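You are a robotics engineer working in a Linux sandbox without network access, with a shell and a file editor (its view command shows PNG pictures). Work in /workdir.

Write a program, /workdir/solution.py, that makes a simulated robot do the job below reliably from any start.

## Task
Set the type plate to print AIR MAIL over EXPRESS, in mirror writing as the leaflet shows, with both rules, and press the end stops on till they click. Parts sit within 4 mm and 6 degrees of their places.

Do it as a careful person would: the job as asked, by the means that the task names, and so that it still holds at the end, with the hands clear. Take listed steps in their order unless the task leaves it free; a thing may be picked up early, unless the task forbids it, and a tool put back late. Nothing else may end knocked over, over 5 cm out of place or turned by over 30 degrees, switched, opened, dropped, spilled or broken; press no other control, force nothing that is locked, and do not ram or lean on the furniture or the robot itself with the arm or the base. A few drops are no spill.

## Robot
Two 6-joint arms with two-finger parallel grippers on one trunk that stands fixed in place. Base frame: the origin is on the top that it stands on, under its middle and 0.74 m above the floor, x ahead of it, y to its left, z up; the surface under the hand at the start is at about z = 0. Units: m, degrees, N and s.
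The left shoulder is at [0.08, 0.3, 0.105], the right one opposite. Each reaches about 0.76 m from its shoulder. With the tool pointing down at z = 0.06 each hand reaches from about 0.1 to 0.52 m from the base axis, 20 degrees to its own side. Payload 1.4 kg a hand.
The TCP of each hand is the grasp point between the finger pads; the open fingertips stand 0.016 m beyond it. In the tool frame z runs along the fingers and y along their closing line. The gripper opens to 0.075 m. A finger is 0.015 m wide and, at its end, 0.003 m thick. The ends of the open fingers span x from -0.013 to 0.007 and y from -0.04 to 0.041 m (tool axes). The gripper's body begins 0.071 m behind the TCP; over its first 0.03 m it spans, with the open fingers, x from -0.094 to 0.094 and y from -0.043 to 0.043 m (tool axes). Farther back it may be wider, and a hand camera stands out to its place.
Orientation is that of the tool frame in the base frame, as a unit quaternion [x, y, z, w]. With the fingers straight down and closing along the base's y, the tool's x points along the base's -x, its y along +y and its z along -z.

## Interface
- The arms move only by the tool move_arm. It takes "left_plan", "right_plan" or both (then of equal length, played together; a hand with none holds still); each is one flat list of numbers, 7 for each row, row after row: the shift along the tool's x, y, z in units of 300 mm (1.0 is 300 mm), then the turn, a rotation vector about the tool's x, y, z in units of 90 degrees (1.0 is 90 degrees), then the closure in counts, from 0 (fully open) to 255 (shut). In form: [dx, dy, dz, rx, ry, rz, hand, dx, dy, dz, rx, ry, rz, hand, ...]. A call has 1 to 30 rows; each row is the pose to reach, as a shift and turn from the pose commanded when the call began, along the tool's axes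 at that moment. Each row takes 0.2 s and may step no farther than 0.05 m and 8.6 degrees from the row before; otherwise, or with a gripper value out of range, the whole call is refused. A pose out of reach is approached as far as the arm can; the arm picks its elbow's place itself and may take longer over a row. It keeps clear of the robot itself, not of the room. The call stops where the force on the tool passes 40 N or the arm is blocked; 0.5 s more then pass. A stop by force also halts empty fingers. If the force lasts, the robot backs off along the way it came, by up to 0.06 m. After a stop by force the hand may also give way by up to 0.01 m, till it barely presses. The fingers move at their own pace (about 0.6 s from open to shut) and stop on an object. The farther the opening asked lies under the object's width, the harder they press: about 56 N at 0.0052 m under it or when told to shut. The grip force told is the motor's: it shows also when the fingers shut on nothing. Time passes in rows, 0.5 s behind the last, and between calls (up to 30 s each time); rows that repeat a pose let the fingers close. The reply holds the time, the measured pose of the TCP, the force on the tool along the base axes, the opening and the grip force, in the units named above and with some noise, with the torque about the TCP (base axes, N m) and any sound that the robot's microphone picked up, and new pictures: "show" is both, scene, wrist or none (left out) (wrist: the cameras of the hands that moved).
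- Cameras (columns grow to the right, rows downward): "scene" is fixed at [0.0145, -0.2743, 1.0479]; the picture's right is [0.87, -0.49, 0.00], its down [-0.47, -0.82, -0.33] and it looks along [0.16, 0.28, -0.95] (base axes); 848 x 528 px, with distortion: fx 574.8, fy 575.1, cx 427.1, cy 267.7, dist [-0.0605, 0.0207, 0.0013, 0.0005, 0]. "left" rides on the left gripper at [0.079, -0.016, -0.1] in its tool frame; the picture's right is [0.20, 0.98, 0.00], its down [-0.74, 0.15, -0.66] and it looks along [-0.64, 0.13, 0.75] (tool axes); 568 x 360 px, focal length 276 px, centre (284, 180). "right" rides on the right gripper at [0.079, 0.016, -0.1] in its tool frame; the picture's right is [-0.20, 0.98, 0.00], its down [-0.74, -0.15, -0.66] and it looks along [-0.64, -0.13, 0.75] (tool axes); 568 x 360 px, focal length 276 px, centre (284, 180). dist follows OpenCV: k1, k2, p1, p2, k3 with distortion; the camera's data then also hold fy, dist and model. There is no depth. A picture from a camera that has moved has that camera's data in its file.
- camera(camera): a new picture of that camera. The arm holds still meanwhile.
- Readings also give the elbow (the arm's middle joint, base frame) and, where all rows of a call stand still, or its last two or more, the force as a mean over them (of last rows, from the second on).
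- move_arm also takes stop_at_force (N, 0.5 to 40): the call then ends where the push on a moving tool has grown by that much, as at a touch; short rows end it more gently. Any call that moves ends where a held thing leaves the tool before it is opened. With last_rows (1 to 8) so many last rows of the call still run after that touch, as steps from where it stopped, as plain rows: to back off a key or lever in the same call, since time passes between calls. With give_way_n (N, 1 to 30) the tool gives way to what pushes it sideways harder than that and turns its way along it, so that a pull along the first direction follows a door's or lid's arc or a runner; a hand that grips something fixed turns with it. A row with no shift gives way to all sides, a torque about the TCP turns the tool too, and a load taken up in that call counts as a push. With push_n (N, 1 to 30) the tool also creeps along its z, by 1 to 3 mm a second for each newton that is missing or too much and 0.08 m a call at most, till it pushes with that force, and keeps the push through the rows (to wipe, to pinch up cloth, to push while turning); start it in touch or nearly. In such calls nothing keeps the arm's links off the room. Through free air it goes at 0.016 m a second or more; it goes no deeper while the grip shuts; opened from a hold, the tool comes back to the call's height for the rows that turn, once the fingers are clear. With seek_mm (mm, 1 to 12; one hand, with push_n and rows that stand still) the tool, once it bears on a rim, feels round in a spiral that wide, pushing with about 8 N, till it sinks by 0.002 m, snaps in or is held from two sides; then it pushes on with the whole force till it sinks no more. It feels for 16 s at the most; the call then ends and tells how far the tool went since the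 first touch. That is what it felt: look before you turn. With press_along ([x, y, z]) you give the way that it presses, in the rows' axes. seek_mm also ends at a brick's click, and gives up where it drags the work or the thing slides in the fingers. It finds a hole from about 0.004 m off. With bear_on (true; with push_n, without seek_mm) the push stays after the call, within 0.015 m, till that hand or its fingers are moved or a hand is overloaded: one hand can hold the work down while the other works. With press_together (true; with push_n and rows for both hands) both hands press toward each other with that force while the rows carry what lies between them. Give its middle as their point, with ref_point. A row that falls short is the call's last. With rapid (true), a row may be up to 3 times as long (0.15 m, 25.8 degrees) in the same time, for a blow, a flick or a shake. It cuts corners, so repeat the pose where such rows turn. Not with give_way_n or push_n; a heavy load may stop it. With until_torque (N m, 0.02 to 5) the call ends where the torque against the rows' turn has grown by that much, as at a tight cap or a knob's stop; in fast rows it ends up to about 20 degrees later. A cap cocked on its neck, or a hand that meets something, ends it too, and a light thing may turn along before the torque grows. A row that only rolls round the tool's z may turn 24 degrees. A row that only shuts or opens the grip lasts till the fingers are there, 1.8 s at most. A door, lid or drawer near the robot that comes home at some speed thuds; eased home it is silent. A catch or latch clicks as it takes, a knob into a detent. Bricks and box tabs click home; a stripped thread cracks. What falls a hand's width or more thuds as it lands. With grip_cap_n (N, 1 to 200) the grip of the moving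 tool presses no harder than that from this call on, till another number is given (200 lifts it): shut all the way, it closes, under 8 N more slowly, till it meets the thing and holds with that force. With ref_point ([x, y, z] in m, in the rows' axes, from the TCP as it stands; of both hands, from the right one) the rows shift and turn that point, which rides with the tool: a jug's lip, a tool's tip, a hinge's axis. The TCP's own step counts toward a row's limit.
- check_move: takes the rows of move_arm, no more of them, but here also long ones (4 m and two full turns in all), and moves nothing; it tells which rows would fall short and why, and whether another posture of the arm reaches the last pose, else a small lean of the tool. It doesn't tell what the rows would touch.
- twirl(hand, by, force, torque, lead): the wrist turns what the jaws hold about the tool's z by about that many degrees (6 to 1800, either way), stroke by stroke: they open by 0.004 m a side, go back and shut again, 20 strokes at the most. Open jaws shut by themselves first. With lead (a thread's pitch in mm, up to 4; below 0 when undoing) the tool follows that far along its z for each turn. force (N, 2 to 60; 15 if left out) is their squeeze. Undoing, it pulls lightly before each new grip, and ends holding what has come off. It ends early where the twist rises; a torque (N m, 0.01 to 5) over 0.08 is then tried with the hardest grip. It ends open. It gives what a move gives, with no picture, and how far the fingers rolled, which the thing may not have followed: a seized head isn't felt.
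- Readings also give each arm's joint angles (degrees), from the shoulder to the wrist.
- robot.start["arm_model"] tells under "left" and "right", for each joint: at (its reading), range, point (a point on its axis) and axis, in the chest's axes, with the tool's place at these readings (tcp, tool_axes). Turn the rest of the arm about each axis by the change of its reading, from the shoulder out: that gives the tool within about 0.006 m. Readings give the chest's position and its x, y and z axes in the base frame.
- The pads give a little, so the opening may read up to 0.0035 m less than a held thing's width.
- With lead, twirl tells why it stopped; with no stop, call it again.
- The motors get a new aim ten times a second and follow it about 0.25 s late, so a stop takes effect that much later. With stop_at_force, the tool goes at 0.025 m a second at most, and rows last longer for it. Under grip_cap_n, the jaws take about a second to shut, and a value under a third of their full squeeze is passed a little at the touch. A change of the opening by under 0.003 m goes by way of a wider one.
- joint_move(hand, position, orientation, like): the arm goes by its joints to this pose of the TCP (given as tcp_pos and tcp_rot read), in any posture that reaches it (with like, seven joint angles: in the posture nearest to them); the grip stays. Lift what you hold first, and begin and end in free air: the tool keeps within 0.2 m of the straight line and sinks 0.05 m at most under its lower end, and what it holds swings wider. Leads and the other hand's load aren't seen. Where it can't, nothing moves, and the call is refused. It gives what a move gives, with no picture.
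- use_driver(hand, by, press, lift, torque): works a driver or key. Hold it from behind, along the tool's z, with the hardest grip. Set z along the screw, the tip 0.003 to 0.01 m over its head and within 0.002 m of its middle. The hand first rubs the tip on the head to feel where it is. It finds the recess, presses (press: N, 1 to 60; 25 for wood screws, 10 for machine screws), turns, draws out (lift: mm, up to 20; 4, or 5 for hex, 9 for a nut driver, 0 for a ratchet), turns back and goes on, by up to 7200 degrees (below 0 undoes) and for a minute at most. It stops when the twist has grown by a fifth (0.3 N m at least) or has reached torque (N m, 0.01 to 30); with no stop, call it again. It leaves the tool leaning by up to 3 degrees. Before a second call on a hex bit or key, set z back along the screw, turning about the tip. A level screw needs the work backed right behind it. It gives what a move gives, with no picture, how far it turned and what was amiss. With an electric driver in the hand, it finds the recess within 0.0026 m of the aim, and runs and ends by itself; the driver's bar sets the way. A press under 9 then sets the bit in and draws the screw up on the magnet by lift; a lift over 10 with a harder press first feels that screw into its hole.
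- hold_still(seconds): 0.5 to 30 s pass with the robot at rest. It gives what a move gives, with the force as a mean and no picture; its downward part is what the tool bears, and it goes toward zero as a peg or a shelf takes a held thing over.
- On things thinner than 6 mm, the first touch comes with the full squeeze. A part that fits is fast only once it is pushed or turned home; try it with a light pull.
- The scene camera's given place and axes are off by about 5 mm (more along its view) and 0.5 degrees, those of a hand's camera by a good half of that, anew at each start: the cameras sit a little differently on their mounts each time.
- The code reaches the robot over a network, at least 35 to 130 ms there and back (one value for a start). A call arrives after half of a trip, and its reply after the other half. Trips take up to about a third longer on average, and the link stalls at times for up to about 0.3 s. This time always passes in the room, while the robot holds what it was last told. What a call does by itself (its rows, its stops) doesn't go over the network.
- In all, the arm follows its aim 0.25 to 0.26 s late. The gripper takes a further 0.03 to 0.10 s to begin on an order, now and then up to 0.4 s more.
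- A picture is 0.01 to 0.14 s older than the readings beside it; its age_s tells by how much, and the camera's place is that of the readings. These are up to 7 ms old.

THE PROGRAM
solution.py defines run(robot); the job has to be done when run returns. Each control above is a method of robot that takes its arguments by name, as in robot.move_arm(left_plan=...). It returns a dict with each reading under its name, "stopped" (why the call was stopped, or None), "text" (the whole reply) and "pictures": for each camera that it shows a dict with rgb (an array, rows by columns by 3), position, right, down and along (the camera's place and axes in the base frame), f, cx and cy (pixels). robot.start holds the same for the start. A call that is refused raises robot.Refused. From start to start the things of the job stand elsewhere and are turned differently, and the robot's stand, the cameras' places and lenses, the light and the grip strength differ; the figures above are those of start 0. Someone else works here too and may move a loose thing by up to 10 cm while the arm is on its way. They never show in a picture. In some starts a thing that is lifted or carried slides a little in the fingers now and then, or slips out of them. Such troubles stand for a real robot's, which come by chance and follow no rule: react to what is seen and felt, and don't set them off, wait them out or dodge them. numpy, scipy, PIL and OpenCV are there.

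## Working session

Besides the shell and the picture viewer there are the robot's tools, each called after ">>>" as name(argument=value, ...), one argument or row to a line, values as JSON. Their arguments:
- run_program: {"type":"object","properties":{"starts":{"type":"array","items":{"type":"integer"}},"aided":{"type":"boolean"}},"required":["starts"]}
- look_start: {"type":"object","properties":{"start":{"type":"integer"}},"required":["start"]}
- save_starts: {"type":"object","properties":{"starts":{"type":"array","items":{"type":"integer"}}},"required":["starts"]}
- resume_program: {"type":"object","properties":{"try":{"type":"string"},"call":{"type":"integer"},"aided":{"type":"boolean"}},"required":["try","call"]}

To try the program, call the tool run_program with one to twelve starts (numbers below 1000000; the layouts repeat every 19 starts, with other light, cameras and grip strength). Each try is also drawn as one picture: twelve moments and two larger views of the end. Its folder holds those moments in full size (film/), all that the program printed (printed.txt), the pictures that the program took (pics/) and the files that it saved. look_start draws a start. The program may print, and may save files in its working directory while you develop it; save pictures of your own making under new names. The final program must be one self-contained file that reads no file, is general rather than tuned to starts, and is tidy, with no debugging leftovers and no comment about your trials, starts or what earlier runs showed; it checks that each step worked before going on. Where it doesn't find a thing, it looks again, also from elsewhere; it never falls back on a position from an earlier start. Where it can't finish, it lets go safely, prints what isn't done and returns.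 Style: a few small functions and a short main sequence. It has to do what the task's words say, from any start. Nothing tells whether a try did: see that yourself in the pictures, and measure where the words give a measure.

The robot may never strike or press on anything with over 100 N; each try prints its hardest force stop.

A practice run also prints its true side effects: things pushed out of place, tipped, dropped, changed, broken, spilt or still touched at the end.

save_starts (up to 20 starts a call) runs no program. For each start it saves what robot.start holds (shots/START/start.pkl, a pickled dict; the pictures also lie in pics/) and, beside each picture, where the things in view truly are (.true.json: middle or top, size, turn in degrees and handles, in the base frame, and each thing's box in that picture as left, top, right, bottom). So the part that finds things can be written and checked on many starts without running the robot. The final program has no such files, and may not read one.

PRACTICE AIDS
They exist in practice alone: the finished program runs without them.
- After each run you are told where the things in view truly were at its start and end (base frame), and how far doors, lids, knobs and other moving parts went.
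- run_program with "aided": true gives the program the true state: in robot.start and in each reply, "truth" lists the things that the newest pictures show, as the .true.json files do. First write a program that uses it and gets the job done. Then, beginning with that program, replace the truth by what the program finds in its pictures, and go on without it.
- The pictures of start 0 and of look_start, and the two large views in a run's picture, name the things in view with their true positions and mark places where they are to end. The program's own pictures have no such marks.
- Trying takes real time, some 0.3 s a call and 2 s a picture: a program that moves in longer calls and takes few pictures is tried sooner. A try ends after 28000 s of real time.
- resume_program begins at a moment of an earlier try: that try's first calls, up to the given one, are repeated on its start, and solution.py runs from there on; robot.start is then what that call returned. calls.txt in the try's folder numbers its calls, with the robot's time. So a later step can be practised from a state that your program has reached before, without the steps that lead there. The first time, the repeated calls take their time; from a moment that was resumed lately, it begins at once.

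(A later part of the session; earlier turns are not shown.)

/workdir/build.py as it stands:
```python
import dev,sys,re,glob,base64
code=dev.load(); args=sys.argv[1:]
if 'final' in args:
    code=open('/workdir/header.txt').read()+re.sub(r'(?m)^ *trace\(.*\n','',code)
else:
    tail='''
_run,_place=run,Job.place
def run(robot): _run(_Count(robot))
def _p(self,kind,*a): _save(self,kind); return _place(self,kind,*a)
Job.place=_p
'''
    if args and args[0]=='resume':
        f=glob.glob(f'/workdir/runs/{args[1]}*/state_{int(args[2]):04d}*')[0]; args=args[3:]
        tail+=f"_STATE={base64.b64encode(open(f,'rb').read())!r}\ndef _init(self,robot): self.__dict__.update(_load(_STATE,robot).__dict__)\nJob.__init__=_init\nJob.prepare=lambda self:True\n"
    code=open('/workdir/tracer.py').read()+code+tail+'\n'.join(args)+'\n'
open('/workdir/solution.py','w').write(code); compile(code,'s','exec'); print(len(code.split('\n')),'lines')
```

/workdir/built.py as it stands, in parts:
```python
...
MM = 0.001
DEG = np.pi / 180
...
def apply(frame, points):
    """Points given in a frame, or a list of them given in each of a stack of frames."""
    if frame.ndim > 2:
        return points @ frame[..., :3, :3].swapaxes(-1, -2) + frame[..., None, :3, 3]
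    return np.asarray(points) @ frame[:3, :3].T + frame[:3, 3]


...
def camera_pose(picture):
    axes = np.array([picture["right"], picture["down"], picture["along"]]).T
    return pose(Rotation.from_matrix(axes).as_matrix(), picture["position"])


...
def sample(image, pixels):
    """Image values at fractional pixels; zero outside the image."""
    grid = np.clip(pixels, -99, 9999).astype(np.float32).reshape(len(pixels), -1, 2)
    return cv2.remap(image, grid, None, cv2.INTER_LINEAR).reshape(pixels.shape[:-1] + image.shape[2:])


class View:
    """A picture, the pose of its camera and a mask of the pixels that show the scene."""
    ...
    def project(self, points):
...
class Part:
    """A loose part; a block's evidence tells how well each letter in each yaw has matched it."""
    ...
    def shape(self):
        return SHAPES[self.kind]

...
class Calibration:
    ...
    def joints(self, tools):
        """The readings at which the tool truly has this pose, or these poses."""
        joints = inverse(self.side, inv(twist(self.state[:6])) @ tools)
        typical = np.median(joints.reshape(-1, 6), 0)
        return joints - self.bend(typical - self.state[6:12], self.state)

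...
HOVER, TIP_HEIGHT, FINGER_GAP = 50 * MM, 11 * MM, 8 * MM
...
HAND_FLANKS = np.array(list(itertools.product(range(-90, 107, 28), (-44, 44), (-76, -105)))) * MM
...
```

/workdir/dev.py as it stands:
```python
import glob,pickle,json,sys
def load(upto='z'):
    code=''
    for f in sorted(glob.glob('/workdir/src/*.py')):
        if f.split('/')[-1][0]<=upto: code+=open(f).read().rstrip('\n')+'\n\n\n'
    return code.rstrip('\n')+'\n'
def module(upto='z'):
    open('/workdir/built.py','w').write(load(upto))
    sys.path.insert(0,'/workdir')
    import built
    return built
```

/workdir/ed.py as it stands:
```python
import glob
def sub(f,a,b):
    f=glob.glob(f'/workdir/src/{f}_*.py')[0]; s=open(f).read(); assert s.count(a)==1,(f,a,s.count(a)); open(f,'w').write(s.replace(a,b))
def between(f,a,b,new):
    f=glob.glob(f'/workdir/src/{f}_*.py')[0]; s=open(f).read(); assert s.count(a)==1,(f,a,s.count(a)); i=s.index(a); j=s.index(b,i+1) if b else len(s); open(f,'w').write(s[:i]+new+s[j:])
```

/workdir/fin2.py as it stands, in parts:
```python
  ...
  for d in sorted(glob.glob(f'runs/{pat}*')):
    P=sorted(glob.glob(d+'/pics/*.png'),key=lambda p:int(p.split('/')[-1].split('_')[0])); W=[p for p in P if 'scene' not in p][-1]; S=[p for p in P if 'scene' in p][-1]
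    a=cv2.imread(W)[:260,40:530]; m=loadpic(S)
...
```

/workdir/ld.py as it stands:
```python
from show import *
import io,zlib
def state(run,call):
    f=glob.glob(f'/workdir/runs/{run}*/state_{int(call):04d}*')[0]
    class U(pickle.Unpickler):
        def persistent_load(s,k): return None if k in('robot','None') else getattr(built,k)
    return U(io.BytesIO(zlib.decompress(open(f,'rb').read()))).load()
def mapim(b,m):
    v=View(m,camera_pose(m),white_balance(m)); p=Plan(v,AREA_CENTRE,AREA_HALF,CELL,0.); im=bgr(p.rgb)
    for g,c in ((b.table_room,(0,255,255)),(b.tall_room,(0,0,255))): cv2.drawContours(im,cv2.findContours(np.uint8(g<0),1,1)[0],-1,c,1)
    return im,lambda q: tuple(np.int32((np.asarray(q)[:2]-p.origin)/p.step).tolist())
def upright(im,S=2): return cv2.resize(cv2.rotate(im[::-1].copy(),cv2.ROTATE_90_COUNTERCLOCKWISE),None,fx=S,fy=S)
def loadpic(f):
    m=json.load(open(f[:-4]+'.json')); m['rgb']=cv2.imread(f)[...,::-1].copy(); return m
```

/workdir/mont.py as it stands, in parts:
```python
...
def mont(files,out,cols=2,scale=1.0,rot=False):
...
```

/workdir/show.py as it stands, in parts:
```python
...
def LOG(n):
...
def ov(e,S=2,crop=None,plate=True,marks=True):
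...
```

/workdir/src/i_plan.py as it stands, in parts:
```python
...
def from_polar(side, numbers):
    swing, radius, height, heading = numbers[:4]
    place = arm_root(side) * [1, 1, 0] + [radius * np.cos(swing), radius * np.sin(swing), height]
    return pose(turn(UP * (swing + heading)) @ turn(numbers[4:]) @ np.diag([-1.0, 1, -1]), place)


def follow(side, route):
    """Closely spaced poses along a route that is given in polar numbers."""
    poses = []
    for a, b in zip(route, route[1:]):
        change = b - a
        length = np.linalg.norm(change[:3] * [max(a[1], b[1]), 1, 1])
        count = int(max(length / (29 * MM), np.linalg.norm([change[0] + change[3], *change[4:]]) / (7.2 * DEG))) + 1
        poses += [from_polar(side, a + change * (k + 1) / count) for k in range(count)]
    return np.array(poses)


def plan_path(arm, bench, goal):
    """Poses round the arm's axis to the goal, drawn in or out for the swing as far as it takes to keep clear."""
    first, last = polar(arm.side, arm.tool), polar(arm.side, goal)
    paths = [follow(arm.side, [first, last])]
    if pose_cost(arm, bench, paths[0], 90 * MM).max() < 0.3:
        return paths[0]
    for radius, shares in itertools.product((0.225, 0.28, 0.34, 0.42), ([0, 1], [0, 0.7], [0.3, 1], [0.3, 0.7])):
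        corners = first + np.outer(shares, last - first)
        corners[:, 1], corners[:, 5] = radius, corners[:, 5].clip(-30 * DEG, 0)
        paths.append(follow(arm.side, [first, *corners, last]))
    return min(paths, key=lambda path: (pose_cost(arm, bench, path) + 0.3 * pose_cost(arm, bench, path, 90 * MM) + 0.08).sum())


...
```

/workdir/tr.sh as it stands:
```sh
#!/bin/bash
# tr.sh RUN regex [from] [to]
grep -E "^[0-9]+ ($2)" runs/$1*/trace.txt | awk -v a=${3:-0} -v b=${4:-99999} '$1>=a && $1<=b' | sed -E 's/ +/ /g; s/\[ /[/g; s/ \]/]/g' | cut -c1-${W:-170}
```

```bash
cd /workdir && W=170 ./tr.sh 053 "move|setback|seek|plan|stroke|stopped|way round" | head -48; W=400 ./tr.sh 053 survey | head -4
```

```text
0 move rule cost 2.93 right (0.342,0.216,27) lean 35 w 10 mid 68 skew 0 rake spot (0.821,-0.188,85)
7 plan R t=193.2 1.96 (0.816,-0.198,80) [-181.3 89.1 0.] (0.629,-0.034,64)
9 seek R t=202.3 blank(0.800,-0.118,20) 44 1.00 [9.7 -8.8 -0. -0. 0. 7.2]
11 plan R t=202.3 2.23 (0.835,-0.189,90) [-180.5 90.8 0.] (0.643,-0.037,63)
13 seek R t=206.8 blank(0.813,-0.122,28) 44 1.00 [-0. 1.4 -0. 0. -0. -0.9]
15 stroke R t=211.4 [-0.8 -1.2 -1.7] [-5.0, -1.0, 0.8]
16 stroke R t=213.9 [-1.7 0.1 -5.6] [0.0, -0.2, 0.8]
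17 stroke R t=215.3 [-1.4 -0.8 -4.3] [-0.7, 0.3, 0.6]
18 stroke R t=216.4 [-0.1 -0.6 -1.4] [-1.2, 0.0, -0.9]
19 stroke R t=217.4 [1.2 -0.4 2.5] [0.0, -0.5, 0.3]
20 stroke R t=221.1 [-0.3 -0.8 -5.5] [1.0, -0.3, 0.0]
21 stroke R t=224.5 [0.6 -0.3 -1.6] [0.2, 0.3, -0.4]
22 stroke R t=228.0 [0.8 -0.9 -1.9] [1.9, 0.7, -1.3]
23 stroke R t=231.4 [0.9 0.4 0.4] [1.2, 0.0, 0.0]
24 stroke R t=233.5 [2.3 -0.3 3.] [-0.5, -0.2, -0.4]
29 move blank cost 2.52 left (0.645,-0.030,-25) lean 45 w 28 mid 3 skew 0 None spot (0.390,0.180,30)
40 move blank cost 0.11 left (0.390,0.180,-150) lean 25 w 28 mid 3 skew 0 set spot None
67 move M cost 0.11 left (0.304,-0.010,80) lean 25 w 28 mid 3 skew 0 set spot None
100 move A cost 1.69 left (0.075,0.145,-10) lean -15 w 28 mid 3 skew 0 None spot (0.345,0.180,-120)
101 move A cost 1.69 left (0.075,0.145,-10) lean -15 w 28 mid 3 skew 0 None spot (0.300,0.135,60)
102 move A cost 2.02 left (0.075,0.145,-10) lean -30 w 28 mid 0 skew 0 None spot (0.300,0.135,60)
103 move A cost 2.07 right (0.075,0.145,-10) lean -15 w 28 mid 3 skew 0 None spot (0.345,-0.090,120)
104 move A cost 2.11 left (0.075,0.145,-10) lean 35 w 28 mid 3 skew 0 None spot (0.435,-0.135,-30)
105 move A cost 2.46 left (0.075,0.145,-10) lean 15 w 28 mid 3 skew -15 None spot (0.345,-0.090,-30)
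106 move A cost 2.52 right (0.075,0.145,-10) lean 45 w 28 mid 3 skew 0 None spot (0.345,-0.090,150)
107 move A cost 2.53 left (0.075,0.145,-10) lean 15 w 28 mid 3 skew 15 None spot (0.345,-0.090,-30)
108 move A cost 2.53 left (0.075,0.145,-10) lean 15 w 28 mid 3 skew 15 None spot (0.345,-0.090,120)
109 move A cost 2.56 left (0.075,0.145,-10) lean 0 w 28 mid 3 skew -15 None spot (0.300,0.135,60)
111 setback the part lies otherwise
113 move A cost 2.56 left (0.078,0.146,83) lean 0 w 20 mid 0 skew 15 None spot (0.345,0.000,120)
114 move A cost 2.56 left (0.078,0.146,83) lean 0 w 20 mid 0 skew 15 None spot (0.345,0.135,120)
115 move A cost 2.60 left (0.078,0.146,83) lean 25 w 20 mid 0 skew -15 None spot (0.345,0.000,60)
116 move A cost 2.83 left (0.078,0.146,83) lean 0 w 20 mid 0 skew -15 None spot (0.345,0.000,120)
117 move A cost 2.94 left (0.078,0.146,83) lean -15 w 20 mid 0 skew 15 None spot (0.345,0.000,150)
118 move A cost 2.96 left (0.078,0.146,83) lean 25 w 20 mid 0 skew 15 None spot (0.345,0.000,150)
119 move A cost 2.98 left (0.078,0.146,83) lean -15 w 20 mid 0 skew -15 None spot (0.345,0.000,150)
127 move A cost 0.11 left (0.345,-0.001,150) lean 25 w 28 mid 3 skew 0 set spot None
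193 setback the part does not go in
197 move A cost 0.11 right (0.345,0.001,60) lean 25 w 28 mid 3 skew 0 set spot None
245 setback the part does not go in
249 move A cost 0.35 right (0.345,-0.000,-0) lean 35 w 28 mid 3 skew 0 set spot None
300 setback the part does not go in
304 move A cost 2.11 right (0.345,-0.001,-0) lean 25 w 28 mid 3 skew 0 set spot None
370 setback the part does not go in
374 move A cost 2.35 right (0.345,0.000,0) lean 35 w 28 mid 3 skew 0 set spot None
440 setback the part does not go in
444 move A cost 4.11 right (0.346,0.001,-0) lean 25 w 28 mid 3 skew 0 set spot None
504 setback the part does not go in
25 survey plate (0.492,0.030,92) A(0.075,0.145,-10) E(0.263,0.038,105) E(0.362,0.072,160) I(0.447,0.234,80) I(0.470,0.243,85) L(0.196,0.086,150) M(0.304,-0.010,80) M(0.606,0.117,175) P(0.644,0.217,-160) R(0.126,0.168,-150) S(0.585,-0.221,40) S(0.695,0.006,175) T(0.665,0.051,0) X(0.477,0.181,5) blank(0.643,-0.035,63) rule(0.785,0.201,41) stop(0.092,0.015,0) stop(0.700,0.104,0)
27 survey plate (0.492,0.030,92) A(0.075,0.145,-10) E(0.263,0.038,105) E(0.362,0.072,160) I(0.447,0.234,80) I(0.470,0.243,85) L(0.196,0.086,150) M(0.304,-0.010,80) M(0.606,0.116,175) P(0.644,0.217,-160) R(0.126,0.168,-150) S(0.585,-0.221,40) S(0.695,0.006,175) T(0.665,0.051,0) X(0.477,0.181,5) on side(0.635,-0.032,-120) rule(0.786,0.200,42) rule(0.392,-0.133,0) stop(0.092,0.015,0) stop(0.700,0.104
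28 survey plate (0.492,0.030,92) A(0.075,0.145,-10) E(0.263,0.038,105) E(0.362,0.072,160) I(0.447,0.234,80) I(0.470,0.243,85) L(0.196,0.086,150) M(0.304,-0.010,80) M(0.606,0.117,175) P(0.644,0.217,-160) R(0.126,0.168,-150) S(0.585,-0.221,40) S(0.695,0.006,175) T(0.665,0.051,0) X(0.477,0.181,5) on side(0.635,-0.032,155) rule(0.785,0.200,41) rule(0.392,-0.133,0) stop(0.092,0.015,0) stop(0.700,0.104,
112 survey plate (0.492,0.030,92) A(0.078,0.146,83) E(0.695,0.006,-5) E(0.263,0.038,105) E(0.362,0.072,160) I(0.447,0.234,80) I(0.470,0.243,85) L(0.196,0.086,150) N(0.616,0.118,175) P(0.644,0.217,-160) R(0.665,0.051,-5) R(0.135,0.167,-150) S(0.593,-0.224,40) X(0.477,0.181,5) rule(0.785,0.201,42) stop(0.089,0.015,0) stop(0.726,0.105,0) stop(0.700,0.104,0)
```

```bash
cd /workdir && W=130 ./tr.sh 053 "[a-z]+" 28 100 | grep -v "held" | cut -c1-150
```

```text
28 survey plate (0.492,0.030,92) A(0.075,0.145,-10) E(0.263,0.038,105) E(0.362,0.072,160) I(0.447,0.234,80) I(0.470,0.243,85) L(0.
29 move blank cost 2.52 left (0.645,-0.030,-25) lean 45 w 28 mid 3 skew 0 None spot (0.390,0.180,30)
30 part L t=312.3 blank(0.648,-0.030,-25) 44 1.00 [-0.5 -0.9 -0.7 0. 0.2 -0.5]
31 part L t=314.4 blank(0.646,-0.030,-25) 44 1.00 [1.6 2.3 -0.9 -0.3 -0.1 -0.4]
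32 part L t=315.9 blank(0.647,-0.028,-24) 43 0.98 [2.3 0. -0.9 -0.2 -0.4 -1.2]
33 part L t=317.2 blank(0.646,-0.028,-22) 44 1.00 [2.9 -2.3 -0.5 -0.4 -0.3 -2.7]
34 part L t=318.4 blank(0.646,-0.031,-24) 43 0.98 [1.4 0.2 -0.7 -0.3 -0.2 -1.6]
35 part L t=319.7 blank(0.644,-0.030,-23) 43 0.98 [2.8 0.1 -0.6 -0.2 -0.3 -2.3]
36 grasp L t=319.7 [-0.5 0. -1.8 0. 0.2 0.]
37 grip L t=321.2 -1.10
40 move blank cost 0.11 left (0.390,0.180,-150) lean 25 w 28 mid 3 skew 0 set spot None
41 part L t=336.4 blank(0.393,0.181,-150) 44 1.00 [-0.3 0.5 -0.3 0.3 0.6 0.]
42 part L t=338.4 blank(0.393,0.180,-150) 43 0.98 [-0.8 -0.4 -0.6 -0.3 0.7 0.4]
43 part L t=339.9 blank(0.392,0.180,-149) 42 0.95 [-1.9 -0.5 -0.9 -0. 0.7 -0.4]
44 grasp L t=339.9 [0.3 -0. -0.2 -0. -0.1 0.]
45 grip L t=341.4 -1.10
48 plate L t=347.5 118 0.89 0.70 [-2. 0.9 -0.2 0.1 -0. -0.2]
50 plate L t=349.0 121 0.86 0.59 [-0.5 0.6 0.2 0.1 0.1 -0.1]
51 aim L t=349.0 [0.2 -0.5 0.2 -0.1 -0.5 0.2]
53 plate L t=350.6 113 0.84 0.58 [1. -0.4 -0.2 -0. -0. 0.1]
54 aim L t=350.6 [-1.5 0.2 1.7 0.1 0.1 -0.]
56 plate L t=353.0 108 0.82 0.47 [0.9 -0.3 0.1 -0.2 0.1 0.1]
57 sunk L t=353.0 [-2. -0.1 0. 0. 0.3 -0.1] [2.7, -1.2, 4.5]
59 plate L t=353.9 110 0.84 0.54 [-0.6 0.4 -0.1 -0. -0. -0.1]
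60 slide L t=353.9 [-6.6 0.3 0.3 0.1 0.3 -0.1] [-1.2, 0.8, -0.6]
62 plate L t=355.8 108 0.83 0.50 [1. -0.9 -0.2 -0.1 -0. 0.1]
63 slide L t=355.8 [-4.8 -0.2 0.2 0.1 0.8 -0.6] [0.1, -1.6, 0.9]
65 plate L t=357.5 114 0.87 0.62 [0.2 0.3 -0.1 -0. -0. 0.]
66 slide L t=357.5 [2.8 -0.1 0.2 0. 0.8 -0.6] [-0.1, -0.6, 1.0]
67 move M cost 0.11 left (0.304,-0.010,80) lean 25 w 28 mid 3 skew 0 set spot None
68 part L t=366.1 M(0.310,-0.010,80) 50 0.96 [0.5 0.1 0. 0.1 -1.1 -0.7]
69 part L t=368.1 M(0.310,-0.010,79) 41 0.80 [0.9 -1.3 -0.7 -0.5 4.9 0.2]
70 part L t=369.6 M(0.312,-0.007,80) 37 0.73 [-1.6 -0. -0.3 -0.1 0.9 -0.1]
71 grasp L t=369.6 [-0.4 0. -1.7 -0. -0.3 -0.]
72 grip L t=371.1 -1.10
75 plate L t=375.1 110 0.92 0.78 [0.3 -0.1 0.2 0.1 0.1 0.]
77 plate L t=376.6 111 0.91 0.77 [-0.3 0. -0. 0.1 0. 0.1]
78 aim L t=376.6 [0. 0.6 -1.3 0.1 0.1 0.]
80 plate L t=378.1 107 0.86 0.63 [-0. 0.4 -0.3 0. -0. -0.1]
81 aim L t=378.1 [-1.4 -1.1 2.7 -0.1 0.1 0.1]
83 plate L t=379.4 108 0.86 0.63 [0.2 -0.5 0.2 -0.1 0. 0.1]
84 aim L t=379.4 [0. 0.9 0.6 0.3 0. 0.]
86 plate L t=380.7 104 0.81 0.50 [-0.5 0.3 -0. 0. -0. -0.]
87 aim L t=380.7 [0.5 -0.1 -0.8 0.1 -0.1 0.1]
89 plate L t=383.2 99 0.81 0.47 [0.7 -0.1 -0.3 -0.1 -0. -0.]
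90 sunk L t=383.2 [0.1 -0.7 -0.4 -0.2 0.1 0.1] [0.4, -0.6, 2.6]
92 plate L t=384.1 100 0.82 0.51 [-0.3 0. 0.3 -0.1 0. 0.]
93 slide L t=384.1 [-4.6 -0.2 -0.2 -0.1 0. 0.1] [-0.6, 0.7, -0.2]
95 plate L t=385.8 101 0.83 0.49 [0.5 -0.6 0.4 -0.1 -0. 0.1]
96 slide L t=385.8 [-2.9 -0.6 -0.4 -0. 0.4 -0.1] [1.3, -1.6, 1.1]
98 plate L t=387.3 107 0.83 0.53 [0.6 0.1 -0.4 0. 0. 0.]
99 slide L t=387.3 [1.9 -0.6 -0.3 -0.1 0.4 -0.1] [0.9, -0.2, 0.5]
100 move A cost 1.69 left (0.075,0.145,-10) lean -15 w 28 mid 3 skew 0 None spot (0.345,0.180,-120)
```

```bash
cd /workdir && python3 - <<'E'
from ld import *
d='runs/053_start16'
P=sorted(glob.glob(d+'/pics/*.png'),key=lambda p:int(p.split('/')[-1].split('_')[0]))
ims=[]
for p in [p for p in P if 'scene' in p][:5]:
    m=loadpic(p); v=View(m,camera_pose(m))
    g=np.stack(np.meshgrid(np.linspace(.2,-.2,400),np.linspace(.72,.36,360),[.02],indexing='xy'),-1)[:,:,0][...,[1,0,2]]
    im=bgr(sample(np.float32(m['rgb']),v.project(g))*1.2); cv2.putText(im,p.split('/')[-1],(5,15),0,.5,(0,255,255)); ims.append(im)
L=LOG('053')
for i in (48,57,66): ims.append(ov(L[i],1,(84,0,484,360),marks=False))
mont(ims,'v/m.png',4)
E
```

```text
(no output)
```

View /workdir/v/m.png

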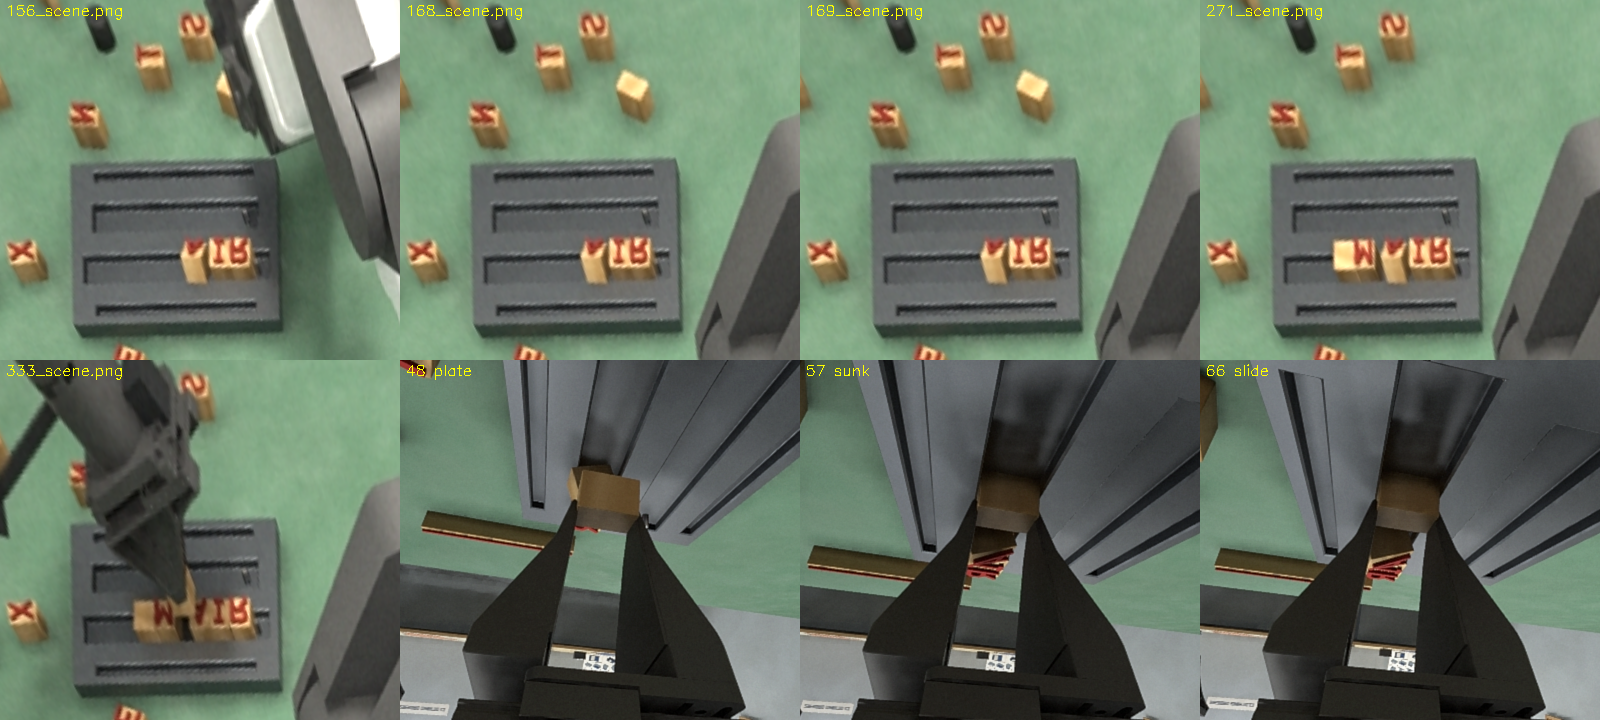

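```bash
cd /workdir && cat > t68.py <<'E'
from ld import *
np.set_printoptions(precision=0,suppress=True,linewidth=200)
job=state('045',99); b=job.bench; L=LOG('053'); a=job.arms[1]
e=L[6]; a.joints=e['joints']; a.calibration.state=e['cal']; a.hold=e['H']; a.held=Part('rule',np.eye(4))
goal=L[8]['tool']
P=plan_path(a,b,goal)
for T in P: 
    h=apply(T@a.hold,a.held.shape.hull); i=h[:,2].argmin(); print(T[:3,3]*1000,h[i]*1000,apply(T,HAND_FLANKS)[:,2].min().round(3),np.degrees(a.calibration.joints(T)))
E
python3 t68.py
```

```text
[294. 158.  71.] [425. 236.  34.] 0.076 [ 68.  41. -27.  50. -20.  37.]
[306. 134.  72.] [433. 215.  30.] 0.08 [ 66.  38. -24.  50. -19.  32.]
[316. 110.  74.] [440. 193.  27.] 0.084 [ 64.  36. -21.  51. -19.  27.]
[325.  85.  76.] [445. 171.  24.] 0.087 [ 62.  34. -17.  51. -19.  22.]
[332.  61.  77.] [449. 148.  21.] 0.091 [ 60.  31. -13.  51. -20.  17.]
[337.  36.  79.] [451. 125.  19.] 0.094 [ 59.  28.  -9.  50. -21.  12.]
[341.  12.  81.] [452. 102.  17.] 0.097 [ 58.  25.  -4.  49. -22.   7.]
[359.  -5.  83.] [466.  87.  15.] 0.1 [ 56.  25.  -3.  48. -24.   0.]
[375. -23.  85.] [480.  70.  15.] 0.103 [ 54.  24.  -1.  46. -27.  -7.]
[391. -41.  87.] [493.  53.  15.] 0.105 [ 52.  22.   3.  42. -29. -14.]
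[405. -61.  90.] [505.  34.  15.] 0.107 [ 50.  20.   8.  36. -31. -22.]
[419. -81.  92.] [517.  15.  17.] 0.108 [ 48.  17.  14.  29. -33. -30.]
[ 431. -103.   94.] [527.  -5.  20.] 0.109 [ 46.  13.  21.  20. -34. -39.]
[ 442. -124.   96.] [537. -24.  23.] 0.11 [ 43.  10.  29.  10. -35. -49.]
[ 465. -127.   97.] [560. -26.  24.] 0.106 [ 41.  12.  28.   5. -34. -55.]
[ 488. -131.   98.] [582. -29.  26.] 0.102 [ 38.  14.  27.  -0. -32. -60.]
[ 511. -136.  100.] [605. -33.  28.] 0.098 [ 35.  17.  26.  -5. -31. -66.]
[ 534. -143.  101.] [628. -38.  31.] 0.095 [ 33.  19.  25. -10. -29. -71.]
[ 558. -150.  102.] [651. -44.  33.] 0.091 [ 30.  22.  24. -15. -26. -75.]
[ 581. -159.  103.] [674. -52.  36.] 0.087 [ 27.  25.  22. -19. -23. -80.]
[ 604. -168.  104.] [696. -60.  39.] 0.083 [ 24.  27.  20. -23. -20. -84.]
[ 627. -179.  105.] [718. -69.  42.] 0.08 [ 22.  30.  18. -27. -17. -87.]
[ 650. -192.  106.] [740. -79.  45.] 0.076 [ 19.  33.  15. -30. -13. -90.]
[ 672. -205.  107.] [762. -91.  48.] 0.072 [ 16.  37.  11. -33. -10. -93.]
[ 695. -219.  108.] [ 783. -103.   52.] 0.069 [ 13.  40.   8. -35.  -6. -96.]
```

```bash
cd /workdir && cat > p4.py <<'E'
from ed import *
between('i','def follow(side, route):','def plan_path(','''def follow(arm, route):
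    """Closely spaced poses along a route that is given in polar numbers, raised where the load would swing low."""
    poses = []
    for a, b in zip(route, route[1:]):
        change = b - a
        length = np.linalg.norm(change[:3] * [max(a[1], b[1]), 1, 1])
        count = int(max(length / (29 * MM), np.linalg.norm([change[0] + change[3], *change[4:]]) / (7.2 * DEG))) + 1
        poses += [from_polar(arm.side, a + change * (k + 1) / count) for k in range(count)]
    poses = np.array(poses)
    if arm.held:
        poses[:-1, 2, 3] += np.maximum(HOVER - apply(poses[:-1] @ arm.hold, arm.held.shape.hull)[..., 2].min(-1), 0)
    return poses


''')
sub('i','paths = [follow(arm.side, [first, last])]','paths = [follow(arm, [first, last])]')
sub('i','paths.append(follow(arm.side, [first, *corners, last]))','paths.append(follow(arm, [first, *corners, last]))')
E
python3 p4.py && python3 t68.py | awk 'NR%4==0' && python3 build.py resume 045 99
```

```text
[325.  85. 102.] [445. 171.  50.] 0.114 [ 62.  34. -23.  57. -19.  22.]
[359.  -5. 118.] [466.  87.  50.] 0.134 [ 56.  24. -10.  56. -24.   0.]
[419. -81. 125.] [517.  15.  50.] 0.141 [ 48.  15.   9.  36. -33. -30.]
[ 488. -131.  122.] [582. -29.  50.] 0.126 [ 38.  12.  24.   5. -32. -60.]
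[ 581. -159.  117.] [674. -52.  50.] 0.101 [ 27.  23.  21. -16. -23. -80.]
[ 672. -205.  109.] [762. -91.  50.] 0.074 [ 16.  37.  11. -32. -10. -93.]
2039 lines
```

>>> resume_program(
  try="runs/045_start16",
  call=99,
)

```text
start 16: the program ran to its end; ended at 1908 s after 770 calls; force stops 0; side effects: none; picture: runs/054_start16/film.png
truly, at the start (base frame, m): type plate middle [0.49, 0.032, 0.011], turned 91.0 degrees; letter a type block middle [0.206, 0.236, 0.012], turned -17.0 degrees; letter i type block middle [0.455, 0.239, 0.012], turned 77.0 degrees; letter r type block middle [0.153, 0.02, 0.012], turned 70.0 degrees; blank type block middle [0.811, -0.113, 0.01], turned 24.0 degrees; letter m type block middle [0.31, -0.005, 0.012], turned 78.0 degrees; letter a type block middle [0.078, 0.15, 0.012], turned 82.0 degrees; letter i type block middle [0.255, -0.174, 0.012], turned 149.0 degrees; letter l type block middle [0.201, 0.09, 0.012], turned 147.0 degrees; letter e type block middle [0.368, 0.077, 0.012], turned 161.0 degrees; letter x type block middle [0.476, 0.184, 0.012], turned -173.0 degrees; letter p type block middle [0.655, 0.223, 0.012], turned -165.0 degrees; letter r type block middle [0.132, 0.172, 0.012], turned -152.0 degrees; letter e type block middle [0.269, 0.043, 0.012], turned 105.0 degrees; letter s type block middle [0.705, 0.012, 0.012], turned -3.0 degrees; letter s type block middle [0.592, -0.215, 0.012], turned -141.0 degrees
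truly, at the end (base frame, m): type plate middle [0.49, 0.032, 0.011], turned 91.0 degrees; letter a type block middle [0.462, 0.114, 0.021], turned 91.0 degrees; letter i type block middle [0.464, -0.006, 0.021], turned -89.0 degrees; letter r type block middle [0.463, 0.074, 0.021], turned 91.0 degrees; blank type block middle [0.463, 0.054, 0.019], turned -89.0 degrees; letter m type block middle [0.464, 0.034, 0.021], turned 91.0 degrees; letter a type block middle [0.464, 0.014, 0.021], turned 91.0 degrees; letter i type block middle [0.462, 0.094, 0.021], turned 91.0 degrees; letter l type block middle [0.465, -0.027, 0.021], turned 92.0 degrees; letter e type block middle [0.514, 0.105, 0.021], turned 91.0 degrees; letter x type block middle [0.515, 0.085, 0.021], turned 91.0 degrees; letter p type block middle [0.515, 0.065, 0.021], turned 91.0 degrees; letter r type block middle [0.516, 0.045, 0.021], turned 91.0 degrees; letter e type block middle [0.516, 0.025, 0.021], turned 91.0 degrees; letter s type block middle [0.71, 0.012, 0.012], turned 2.0 degrees; letter s type block middle [0.592, -0.215, 0.012], turned -141.0 degrees
Setback: the part is not the one expected.
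Setback: the part is not where it was.
Setback: the part is not the one expected.
Setback: the part is not where it was.
Setback: the part is not where it was.
Setback: the hand does not get to the part.
Setback: the part is not the one expected.
Setback: the part is not the one expected.
Setback: the part has moved.
Setback: the hand does not get to the part.
Setback: the part is not the one expected.
Setback: the part lies otherwise.
Setback: the part lies otherwise.
Setback: the part lies otherwise.
Setback: the part is not the one expected.
Setback: the part is not the one expected.
Setback: the part is not the one expected.
Setback: the part is out of reach.
Setback: the hand does not get to the part.
Setback: the part lies otherwise.
Setback: the hand does not get to the part.
Setback: the part is out of reach.
Setback: the part is out of reach.
Setback: the part is out of reach.
Setback: the part is out of reach.
Setback: the part is out of reach.
Setback: the part is out of reach.
Setback: the part is out of reach.
Setback: the part is out of reach.
Setback: the part is out of reach.
Setback: the part is out of reach.
Setback: the part is out of reach.
Setback: the part is out of reach.
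Setback: the part is out of reach.
Setback: the part is out of reach.
Setback: the part is out of reach.
Setback: the part is out of reach.
Setback: the part is out of reach.
Setback: the part is out of reach.
Setback: the part is out of reach.
Setback: the part is out of reach.
Setback: the part is out of reach.
Not set: S, S, rule, rule, stop, stop
```

```bash
cd /workdir && W=125 ./tr.sh 054 "move|setback|seek|plan|stopped" | grep -v "move A cost" | awk '{k=$2$3$4$5$6$7; if (k!=p) print; p=k}' | head -100; ls runs/054*/ | grep state | tr '\n' ' '
```

```text
0 move rule cost 2.93 right (0.342,0.216,27) lean 35 w 10 mid 68 skew 0 rake spot (0.821,-0.188,85)
7 plan R t=192.1 2.08 (0.816,-0.198,80) [-181.3 89.1 0.] (0.629,-0.034,64)
9 seek R t=201.1 blank(0.800,-0.118,20) 44 1.00 [9.3 -9.1 -0. 0. 0. 7.1]
11 plan R t=201.1 2.22 (0.831,-0.196,90) [-180.4 90.8 0.] (0.643,-0.037,63)
13 seek R t=205.5 blank(0.813,-0.122,27) 44 1.00 [-0.1 1.5 -0. 0. -0. -1.1]
28 move blank cost 1.90 right (0.640,-0.026,-55) lean 45 w 20 mid 0 skew 0 None spot (0.345,0.135,-60)
29 setback the part is not the one expected
32 move rule cost 7.69 right (0.392,-0.134,-0) lean 35 w 10 mid 68 skew 0 rake spot (0.612,0.039,-31)
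40 plan R t=323.3 6.22 (0.593,0.030,-21) [-13.5 -151.4 0.] (0.642,-0.163,-95)
42 seek R t=330.0 blank(0.654,-0.024,-60) 13 1.00 [2.3 1.6 0. -0. -0. 10.5]
43 setback the part is not where it was
48 move blank cost 3.18 right (0.648,-0.020,-55) lean 45 w 20 mid 0 skew 15 None spot (0.345,0.135,-60)
49 setback the part is not the one expected
52 move rule cost 7.61 right (0.436,-0.134,0) lean 35 w 10 mid 68 skew 0 rake spot (0.613,0.029,-32)
59 plan R t=441.9 0.65 (0.598,0.031,-21) [-13.8 -151.4 0.] (0.645,-0.163,-95)
61 seek R t=448.6 blank(0.658,-0.024,-55) 14 1.00 [-1.3 -0.9 -0. -0. -0. 7.1]
62 setback the part is not where it was
67 move rule cost 7.77 right (0.436,-0.134,-0) lean 35 w 10 mid 68 skew 0 rake spot (0.593,0.031,-21)
74 plan R t=512.5 1.20 (0.684,-0.100,91) [-59.9 16.1 0.] (0.606,-0.011,-15)
76 seek R t=520.6 blank(0.654,-0.024,-55) 44 1.00 [1.1 3. 0. 0. 0. 8.4]
78 plan R t=520.6 0.79 (0.600,0.031,-27) [-13.7 -151.4 0.] (0.644,-0.163,-5)
80 seek R t=532.2 blank(0.657,-0.024,-46) 10 1.00 [-1.2 -0.3 -0. -0. -0. -0.1]
81 setback the part is not where it was
85 move blank cost 3.41 left (0.635,-0.027,-55) lean 45 w 28 mid 3 skew 15 None spot (0.390,0.180,30)
92 setback the hand does not get to the part
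93 stopped L t=569.6 None [0.3, 0.7, 0.3]
94 stopped L t=571.6 None [1.2, 0.4, -0.5]
96 move blank cost 3.41 right (0.635,-0.027,-55) lean 45 w 20 mid 0 skew -15 None spot (0.345,0.135,-60)
97 setback the part is not the one expected
100 move blank cost 3.90 right (0.655,-0.024,-45) lean 45 w 20 mid 0 skew 0 None spot (0.345,0.135,-60)
101 setback the part is not the one expected
104 move blank cost 5.03 right (0.654,-0.024,-45) lean 50 w 20 mid 6 skew 15 None spot (0.300,0.135,30)
108 setback the part has moved
110 move blank cost 5.64 left (0.635,-0.027,-45) lean 45 w 28 mid 3 skew 0 None spot (0.390,0.180,30)
117 setback the hand does not get to the part
118 stopped L t=710.5 None [-2.8, 0.5, 4.1]
119 stopped L t=712.4 None [-0.1, -0.9, -0.3]
121 move blank cost 3.90 right (0.635,-0.027,-50) lean 45 w 20 mid 0 skew 0 None spot (0.345,0.135,-60)
122 setback the part is not the one expected
125 move rule cost 6.68 left (0.429,-0.129,0) lean 35 w 10 mid 68 skew 0 rake spot (0.662,0.040,-76)
132 plan L t=842.4 6.81 (0.662,0.040,-76) [-151.9 -133.1 0.] (0.516,-0.154,-49)
134 seek L t=850.9 blank(0.659,-0.029,-55) 44 1.00 [-7.5 1.8 0. -0. -0. 9.4]
136 plan L t=850.9 9.43 (0.640,0.051,-55) [-125.4 -158.4 0.] (0.538,-0.171,-38)
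138 seek L t=855.4 blank(0.656,-0.022,-45) 44 1.00 [2.1 -1. 0. -0. -0. -1.4]
153 move blank cost 0.35 right (0.538,-0.172,-38) lean 35 w 28 mid 3 skew 0 set spot None
155 setback the part lies otherwise
157 move blank cost 0.35 right (0.541,-0.153,50) lean 35 w 28 mid 3 skew 0 set spot None
159 setback the part lies otherwise
161 move blank cost 0.35 right (0.542,-0.148,-39) lean 35 w 28 mid 3 skew 0 set spot None
163 setback the part lies otherwise
165 move blank cost 1.20 right (0.542,-0.155,50) lean 15 w 28 mid 3 skew 0 None spot (0.300,0.135,60)
166 setback the part is not the one expected
168 move on end cost 2.03 right (0.540,-0.154,-125) lean 25 w 20 mid 0 skew 0 None spot (0.300,0.135,30)
169 setback the part is not the one expected
171 move blank cost 1.29 right (0.543,-0.155,50) lean 25 w 28 mid 3 skew 0 None spot (0.300,0.135,30)
172 setback the part is not the one expected
174 move on end cost 2.65 right (0.539,-0.152,-130) lean 45 w 20 mid 3 skew 0 None spot (0.300,0.135,-60)
182 move on end cost 0.86 left (0.300,0.135,-60) lean 42 w 20 mid 0 skew 0 roll spot (0.395,0.189,-120)
190 move blank cost 0.11 left (0.387,0.177,150) lean 25 w 28 mid 3 skew 0 set spot None
217 move M cost 0.11 left (0.310,-0.008,80) lean 25 w 28 mid 3 skew 0 set spot None
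259 setback the part is out of reach
293 move I cost 0.40 left (0.455,0.236,-100) lean 25 w 28 mid 3 skew 0 set spot None
323 move L cost 0.11 right (0.199,0.088,150) lean 25 w 28 mid 3 skew 0 set spot None
353 move E cost 0.35 left (0.367,0.074,160) lean 35 w 28 mid 3 skew 0 set spot None
392 move X cost 0.35 left (0.475,0.183,-170) lean 35 w 28 mid 3 skew 0 set spot None
434 move P cost 2.13 left (0.644,0.217,-160) lean 45 w 28 mid 3 skew 0 None spot (0.345,0.000,90)
442 move P cost 0.35 left (0.346,-0.001,90) lean 35 w 28 mid 3 skew 0 set spot None
466 move R cost 1.49 left (0.134,0.169,-150) lean 15 w 28 mid 3 skew 0 None spot (0.345,0.000,90)
467 move R cost 1.52 left (0.134,0.169,-150) lean 0 w 28 mid 3 skew 0 None spot (0.345,0.135,150)
468 move R cost 1.53 left (0.134,0.169,-150) lean 0 w 28 mid 3 skew 0 None spot (0.345,0.000,-150)
469 move R cost 1.61 left (0.134,0.169,-150) lean 15 w 28 mid 3 skew 0 None spot (0.210,0.000,30)
470 move R cost 1.79 right (0.134,0.169,-150) lean 35 w 20 mid 0 skew 0 None spot (0.345,0.000,60)
480 move R cost 0.36 left (0.345,0.000,60) lean 35 w 28 mid 3 skew 0 set spot None
510 move E cost 0.39 left (0.271,0.038,105) lean 35 w 28 mid 3 skew 0 set spot None
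546 move rule cost 14.23 left (0.793,0.199,37) lean 54 w 10 mid 68 skew -40 None spot (0.345,-0.090,-90)
553 setback the hand does not get to the part
554 stopped L t=1530.2 None [0.0, 0.1, 0.6]
555 stopped L t=1532.3 None [-0.2, -0.1, 1.8]
557 move rule cost 17.62 left (0.784,0.201,-139) lean 54 w 10 mid 68 skew -40 None spot (0.345,0.000,90)
559 setback the part lies otherwise
561 move rule cost 18.22 left (0.791,0.199,37) lean 54 w 10 mid 68 skew -40 None spot (0.345,0.000,-90)
568 setback the hand does not get to the part
569 stopped L t=1579.5 None [-0.4, -0.1, 0.3]
570 stopped L t=1581.5 None [0.7, 0.0, -0.9]
572 move rule cost 25.22 left (0.786,0.200,40) lean 54 w 10 mid 68 skew -40 None spot (0.345,0.000,-90)
573 setback the part is out of reach
575 move rule cost 25.36 left (0.790,0.201,-141) lean 54 w 10 mid 68 skew -40 None spot (0.345,0.000,90)
576 setback the part is out of reach
578 move rule cost 28.33 left (0.784,0.201,-138) lean 54 w 10 mid 68 skew -40 None spot (0.345,0.000,90)
579 setback the part is out of reach
581 move rule cost 26.06 left (0.791,0.202,40) lean 54 w 10 mid 68 skew -40 None spot (0.345,0.000,-90)
582 setback the part is out of reach
584 move rule cost 26.13 left (0.785,0.201,-139) lean 54 w 10 mid 68 skew -40 None spot (0.345,0.000,90)
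585 setback the part is out of reach
587 move rule cost 25.68 left (0.789,0.200,40) lean 54 w 10 mid 68 skew -40 None spot (0.345,0.000,-90)
588 setback the part is out of reach
590 move rule cost 25.41 left (0.792,0.202,39) lean 54 w 10 mid 68 skew -40 None spot (0.345,0.000,-90)
591 setback the part is out of reach
593 move rule cost 26.24 left (0.792,0.200,39) lean 54 w 10 mid 68 skew -40 None spot (0.345,0.000,-90)
594 setback the part is out of reach
state_0000_blank.z state_0038_blank.z state_0045_blank.z state_0077_blank.z state_0092_blank.z state_0123_blank.z state_0155_blank.z state_0170_blank.z state_0177_blank.z state_0192_blank.z state_0210_blank.z state_0225_blank.z state_0232_blank.z state_0293_blank.z state_0299_blank.z state_0306_blank.z state_0312_blank.z state_0319_blank.z state_0325_blank.z state_0332_blank.z state_0346_blank.z state_0364_blank.z state_0381_M.z state_0399_A.z state_0433_A.z state_0446_A.z state_0463_I.z state_0482_L.z state_0503_E.z state_0526_X.z state_0549_P.z state_0563_P.z state_0580_R.z state_0606_R.z state_0627_E.z state_0647_S.z state_0663_S.z state_0670_S.z state_0686_S.z state_0690_S.z state_0694_S.z state_0698_S.z state_0702_S.z state_0706_S.z state_0710_S.z state_0714_S.z state_0718_S.z state_0722_S.z state_0726_S.z state_0730_S.z state_0734_S.z state_0738_S.z state_0742_S.z state_0746_S.z state_0750_S.z state_0754_S.z state_0758_S.z state_0762_S.z state_0766_S.z 
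```

```bash
cd /workdir && grep -E "^[0-9]+ survey" runs/054*/trace.txt | awk '{s=$1; for(i=3;i<=NF;i++) if ($i ~ /^(rule|blank|on|end|side)/) s=s" "$i; print s}' | sed -n '1,40p' | cut -c1-150; python3 - <<'E'
from ld import *
d='runs/054_start16'; L=LOG('054')
P=sorted(glob.glob(d+'/pics/*.png'),key=lambda p:int(p.split('/')[-1].split('_')[0]))
ims=[ov(L[i],1,None,plate=False,marks=m) for i,m in ((42,1),(76,1),(90,1),(107,1),(138,1),(154,1))]
mont(ims,'v/m.png',3)
E
```

```text
25 blank(0.643,-0.035,63) rule(0.785,0.201,40)
27 blank(0.640,-0.026,125) rule(0.785,0.201,41) rule(0.392,-0.134,-0)
30 on end(0.635,-0.027,-140) rule(0.786,0.201,43) rule(0.392,-0.134,-0)
31 on end(0.635,-0.027,-140) rule(0.786,0.199,40) rule(0.392,-0.134,-0)
44 blank(0.654,-0.024,-60) on end(0.631,-0.006,120) rule(0.785,0.201,41)
46 on side(0.635,-0.027,120) rule(0.785,0.201,40) rule(0.436,-0.134,0)
47 on side(0.635,-0.027,120) rule(0.785,0.201,41) rule(0.436,-0.134,0)
50 on end(0.641,-0.026,-135) on end(0.663,0.035,180) rule(0.436,-0.134,0) rule(0.785,0.201,41)
51 on end(0.635,-0.027,-135) on end(0.663,0.035,180) rule(0.436,-0.134,0) rule(0.786,0.200,40)
63 blank(0.658,-0.024,-55) rule(0.785,0.201,42)
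65 on end(0.635,-0.027,-140) rule(0.785,0.201,42) rule(0.436,-0.134,-0)
66 on end(0.635,-0.027,-140) rule(0.785,0.201,40) rule(0.436,-0.134,-0)
82 blank(0.657,-0.024,-46) rule(0.785,0.200,40)
84 blank(0.635,-0.027,-55) rule(0.785,0.201,41) rule(0.438,-0.134,-0)
95 blank(0.635,-0.027,-55) rule(0.785,0.201,41) rule(0.438,-0.134,-0)
98 on end(0.635,-0.027,-135) on end(0.648,0.032,180) rule(0.438,-0.134,-0) rule(0.786,0.199,41)
99 on end(0.635,-0.027,-135) on end(0.648,0.032,180) rule(0.438,-0.134,-0) rule(0.785,0.201,41)
102 on end(0.635,-0.027,-140) on side(0.721,0.007,55) rule(0.438,-0.134,-0) rule(0.785,0.201,41)
103 on end(0.635,-0.027,-135) on side(0.721,0.007,55) rule(0.438,-0.134,-0) rule(0.785,0.201,42)
109 blank(0.635,-0.027,-45) on end(0.639,-0.043,-125) on end(0.687,-0.015,-160) on side(0.721,0.007,55) rule(0.438,-0.134,-0) rule(0.786,0.200,41)
120 blank(0.635,-0.027,-50) on side(0.721,0.007,55) rule(0.438,-0.134,-0) rule(0.785,0.201,42)
123 on end(0.635,-0.027,-140) on side(0.714,0.015,55) rule(0.438,-0.134,-0) rule(0.786,0.200,41)
124 on end(0.635,-0.027,-140) on side(0.714,0.015,55) rule(0.438,-0.134,-0) rule(0.785,0.201,42)
150 blank(0.538,-0.172,-38) on end(0.636,-0.010,120) on end(0.552,-0.210,-155) rule(0.784,0.201,41)
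152 blank(0.538,-0.172,-38) on end(0.552,-0.210,-155) rule(0.784,0.201,41) rule(0.389,-0.138,-30)
156 blank(0.541,-0.153,-130) rule(0.785,0.201,41) rule(0.389,-0.138,-30)
160 blank(0.542,-0.148,-39) rule(0.786,0.201,42) rule(0.389,-0.138,-30)
164 blank(0.542,-0.155,50) rule(0.785,0.200,42) rule(0.389,-0.138,-30)
167 on end(0.540,-0.154,-125) rule(0.785,0.201,41) rule(0.389,-0.138,-30)
170 blank(0.543,-0.155,-130) rule(0.785,0.201,41) rule(0.389,-0.138,-30)
173 on end(0.539,-0.152,-130) rule(0.785,0.200,40) rule(0.389,-0.138,-30)
260 rule(0.786,0.200,39)
556 rule(0.784,0.201,41)
560 rule(0.784,0.201,-139)
571 rule(0.808,0.210,41) rule(0.786,0.200,40)
574 rule(0.808,0.210,41) rule(0.784,0.201,42)
577 rule(0.785,0.201,42) rule(0.784,0.201,42)
580 rule(0.785,0.201,41) rule(0.784,0.201,42)
583 rule(0.785,0.201,41) rule(0.784,0.201,42)
586 rule(0.786,0.200,40) rule(0.784,0.201,42)
```

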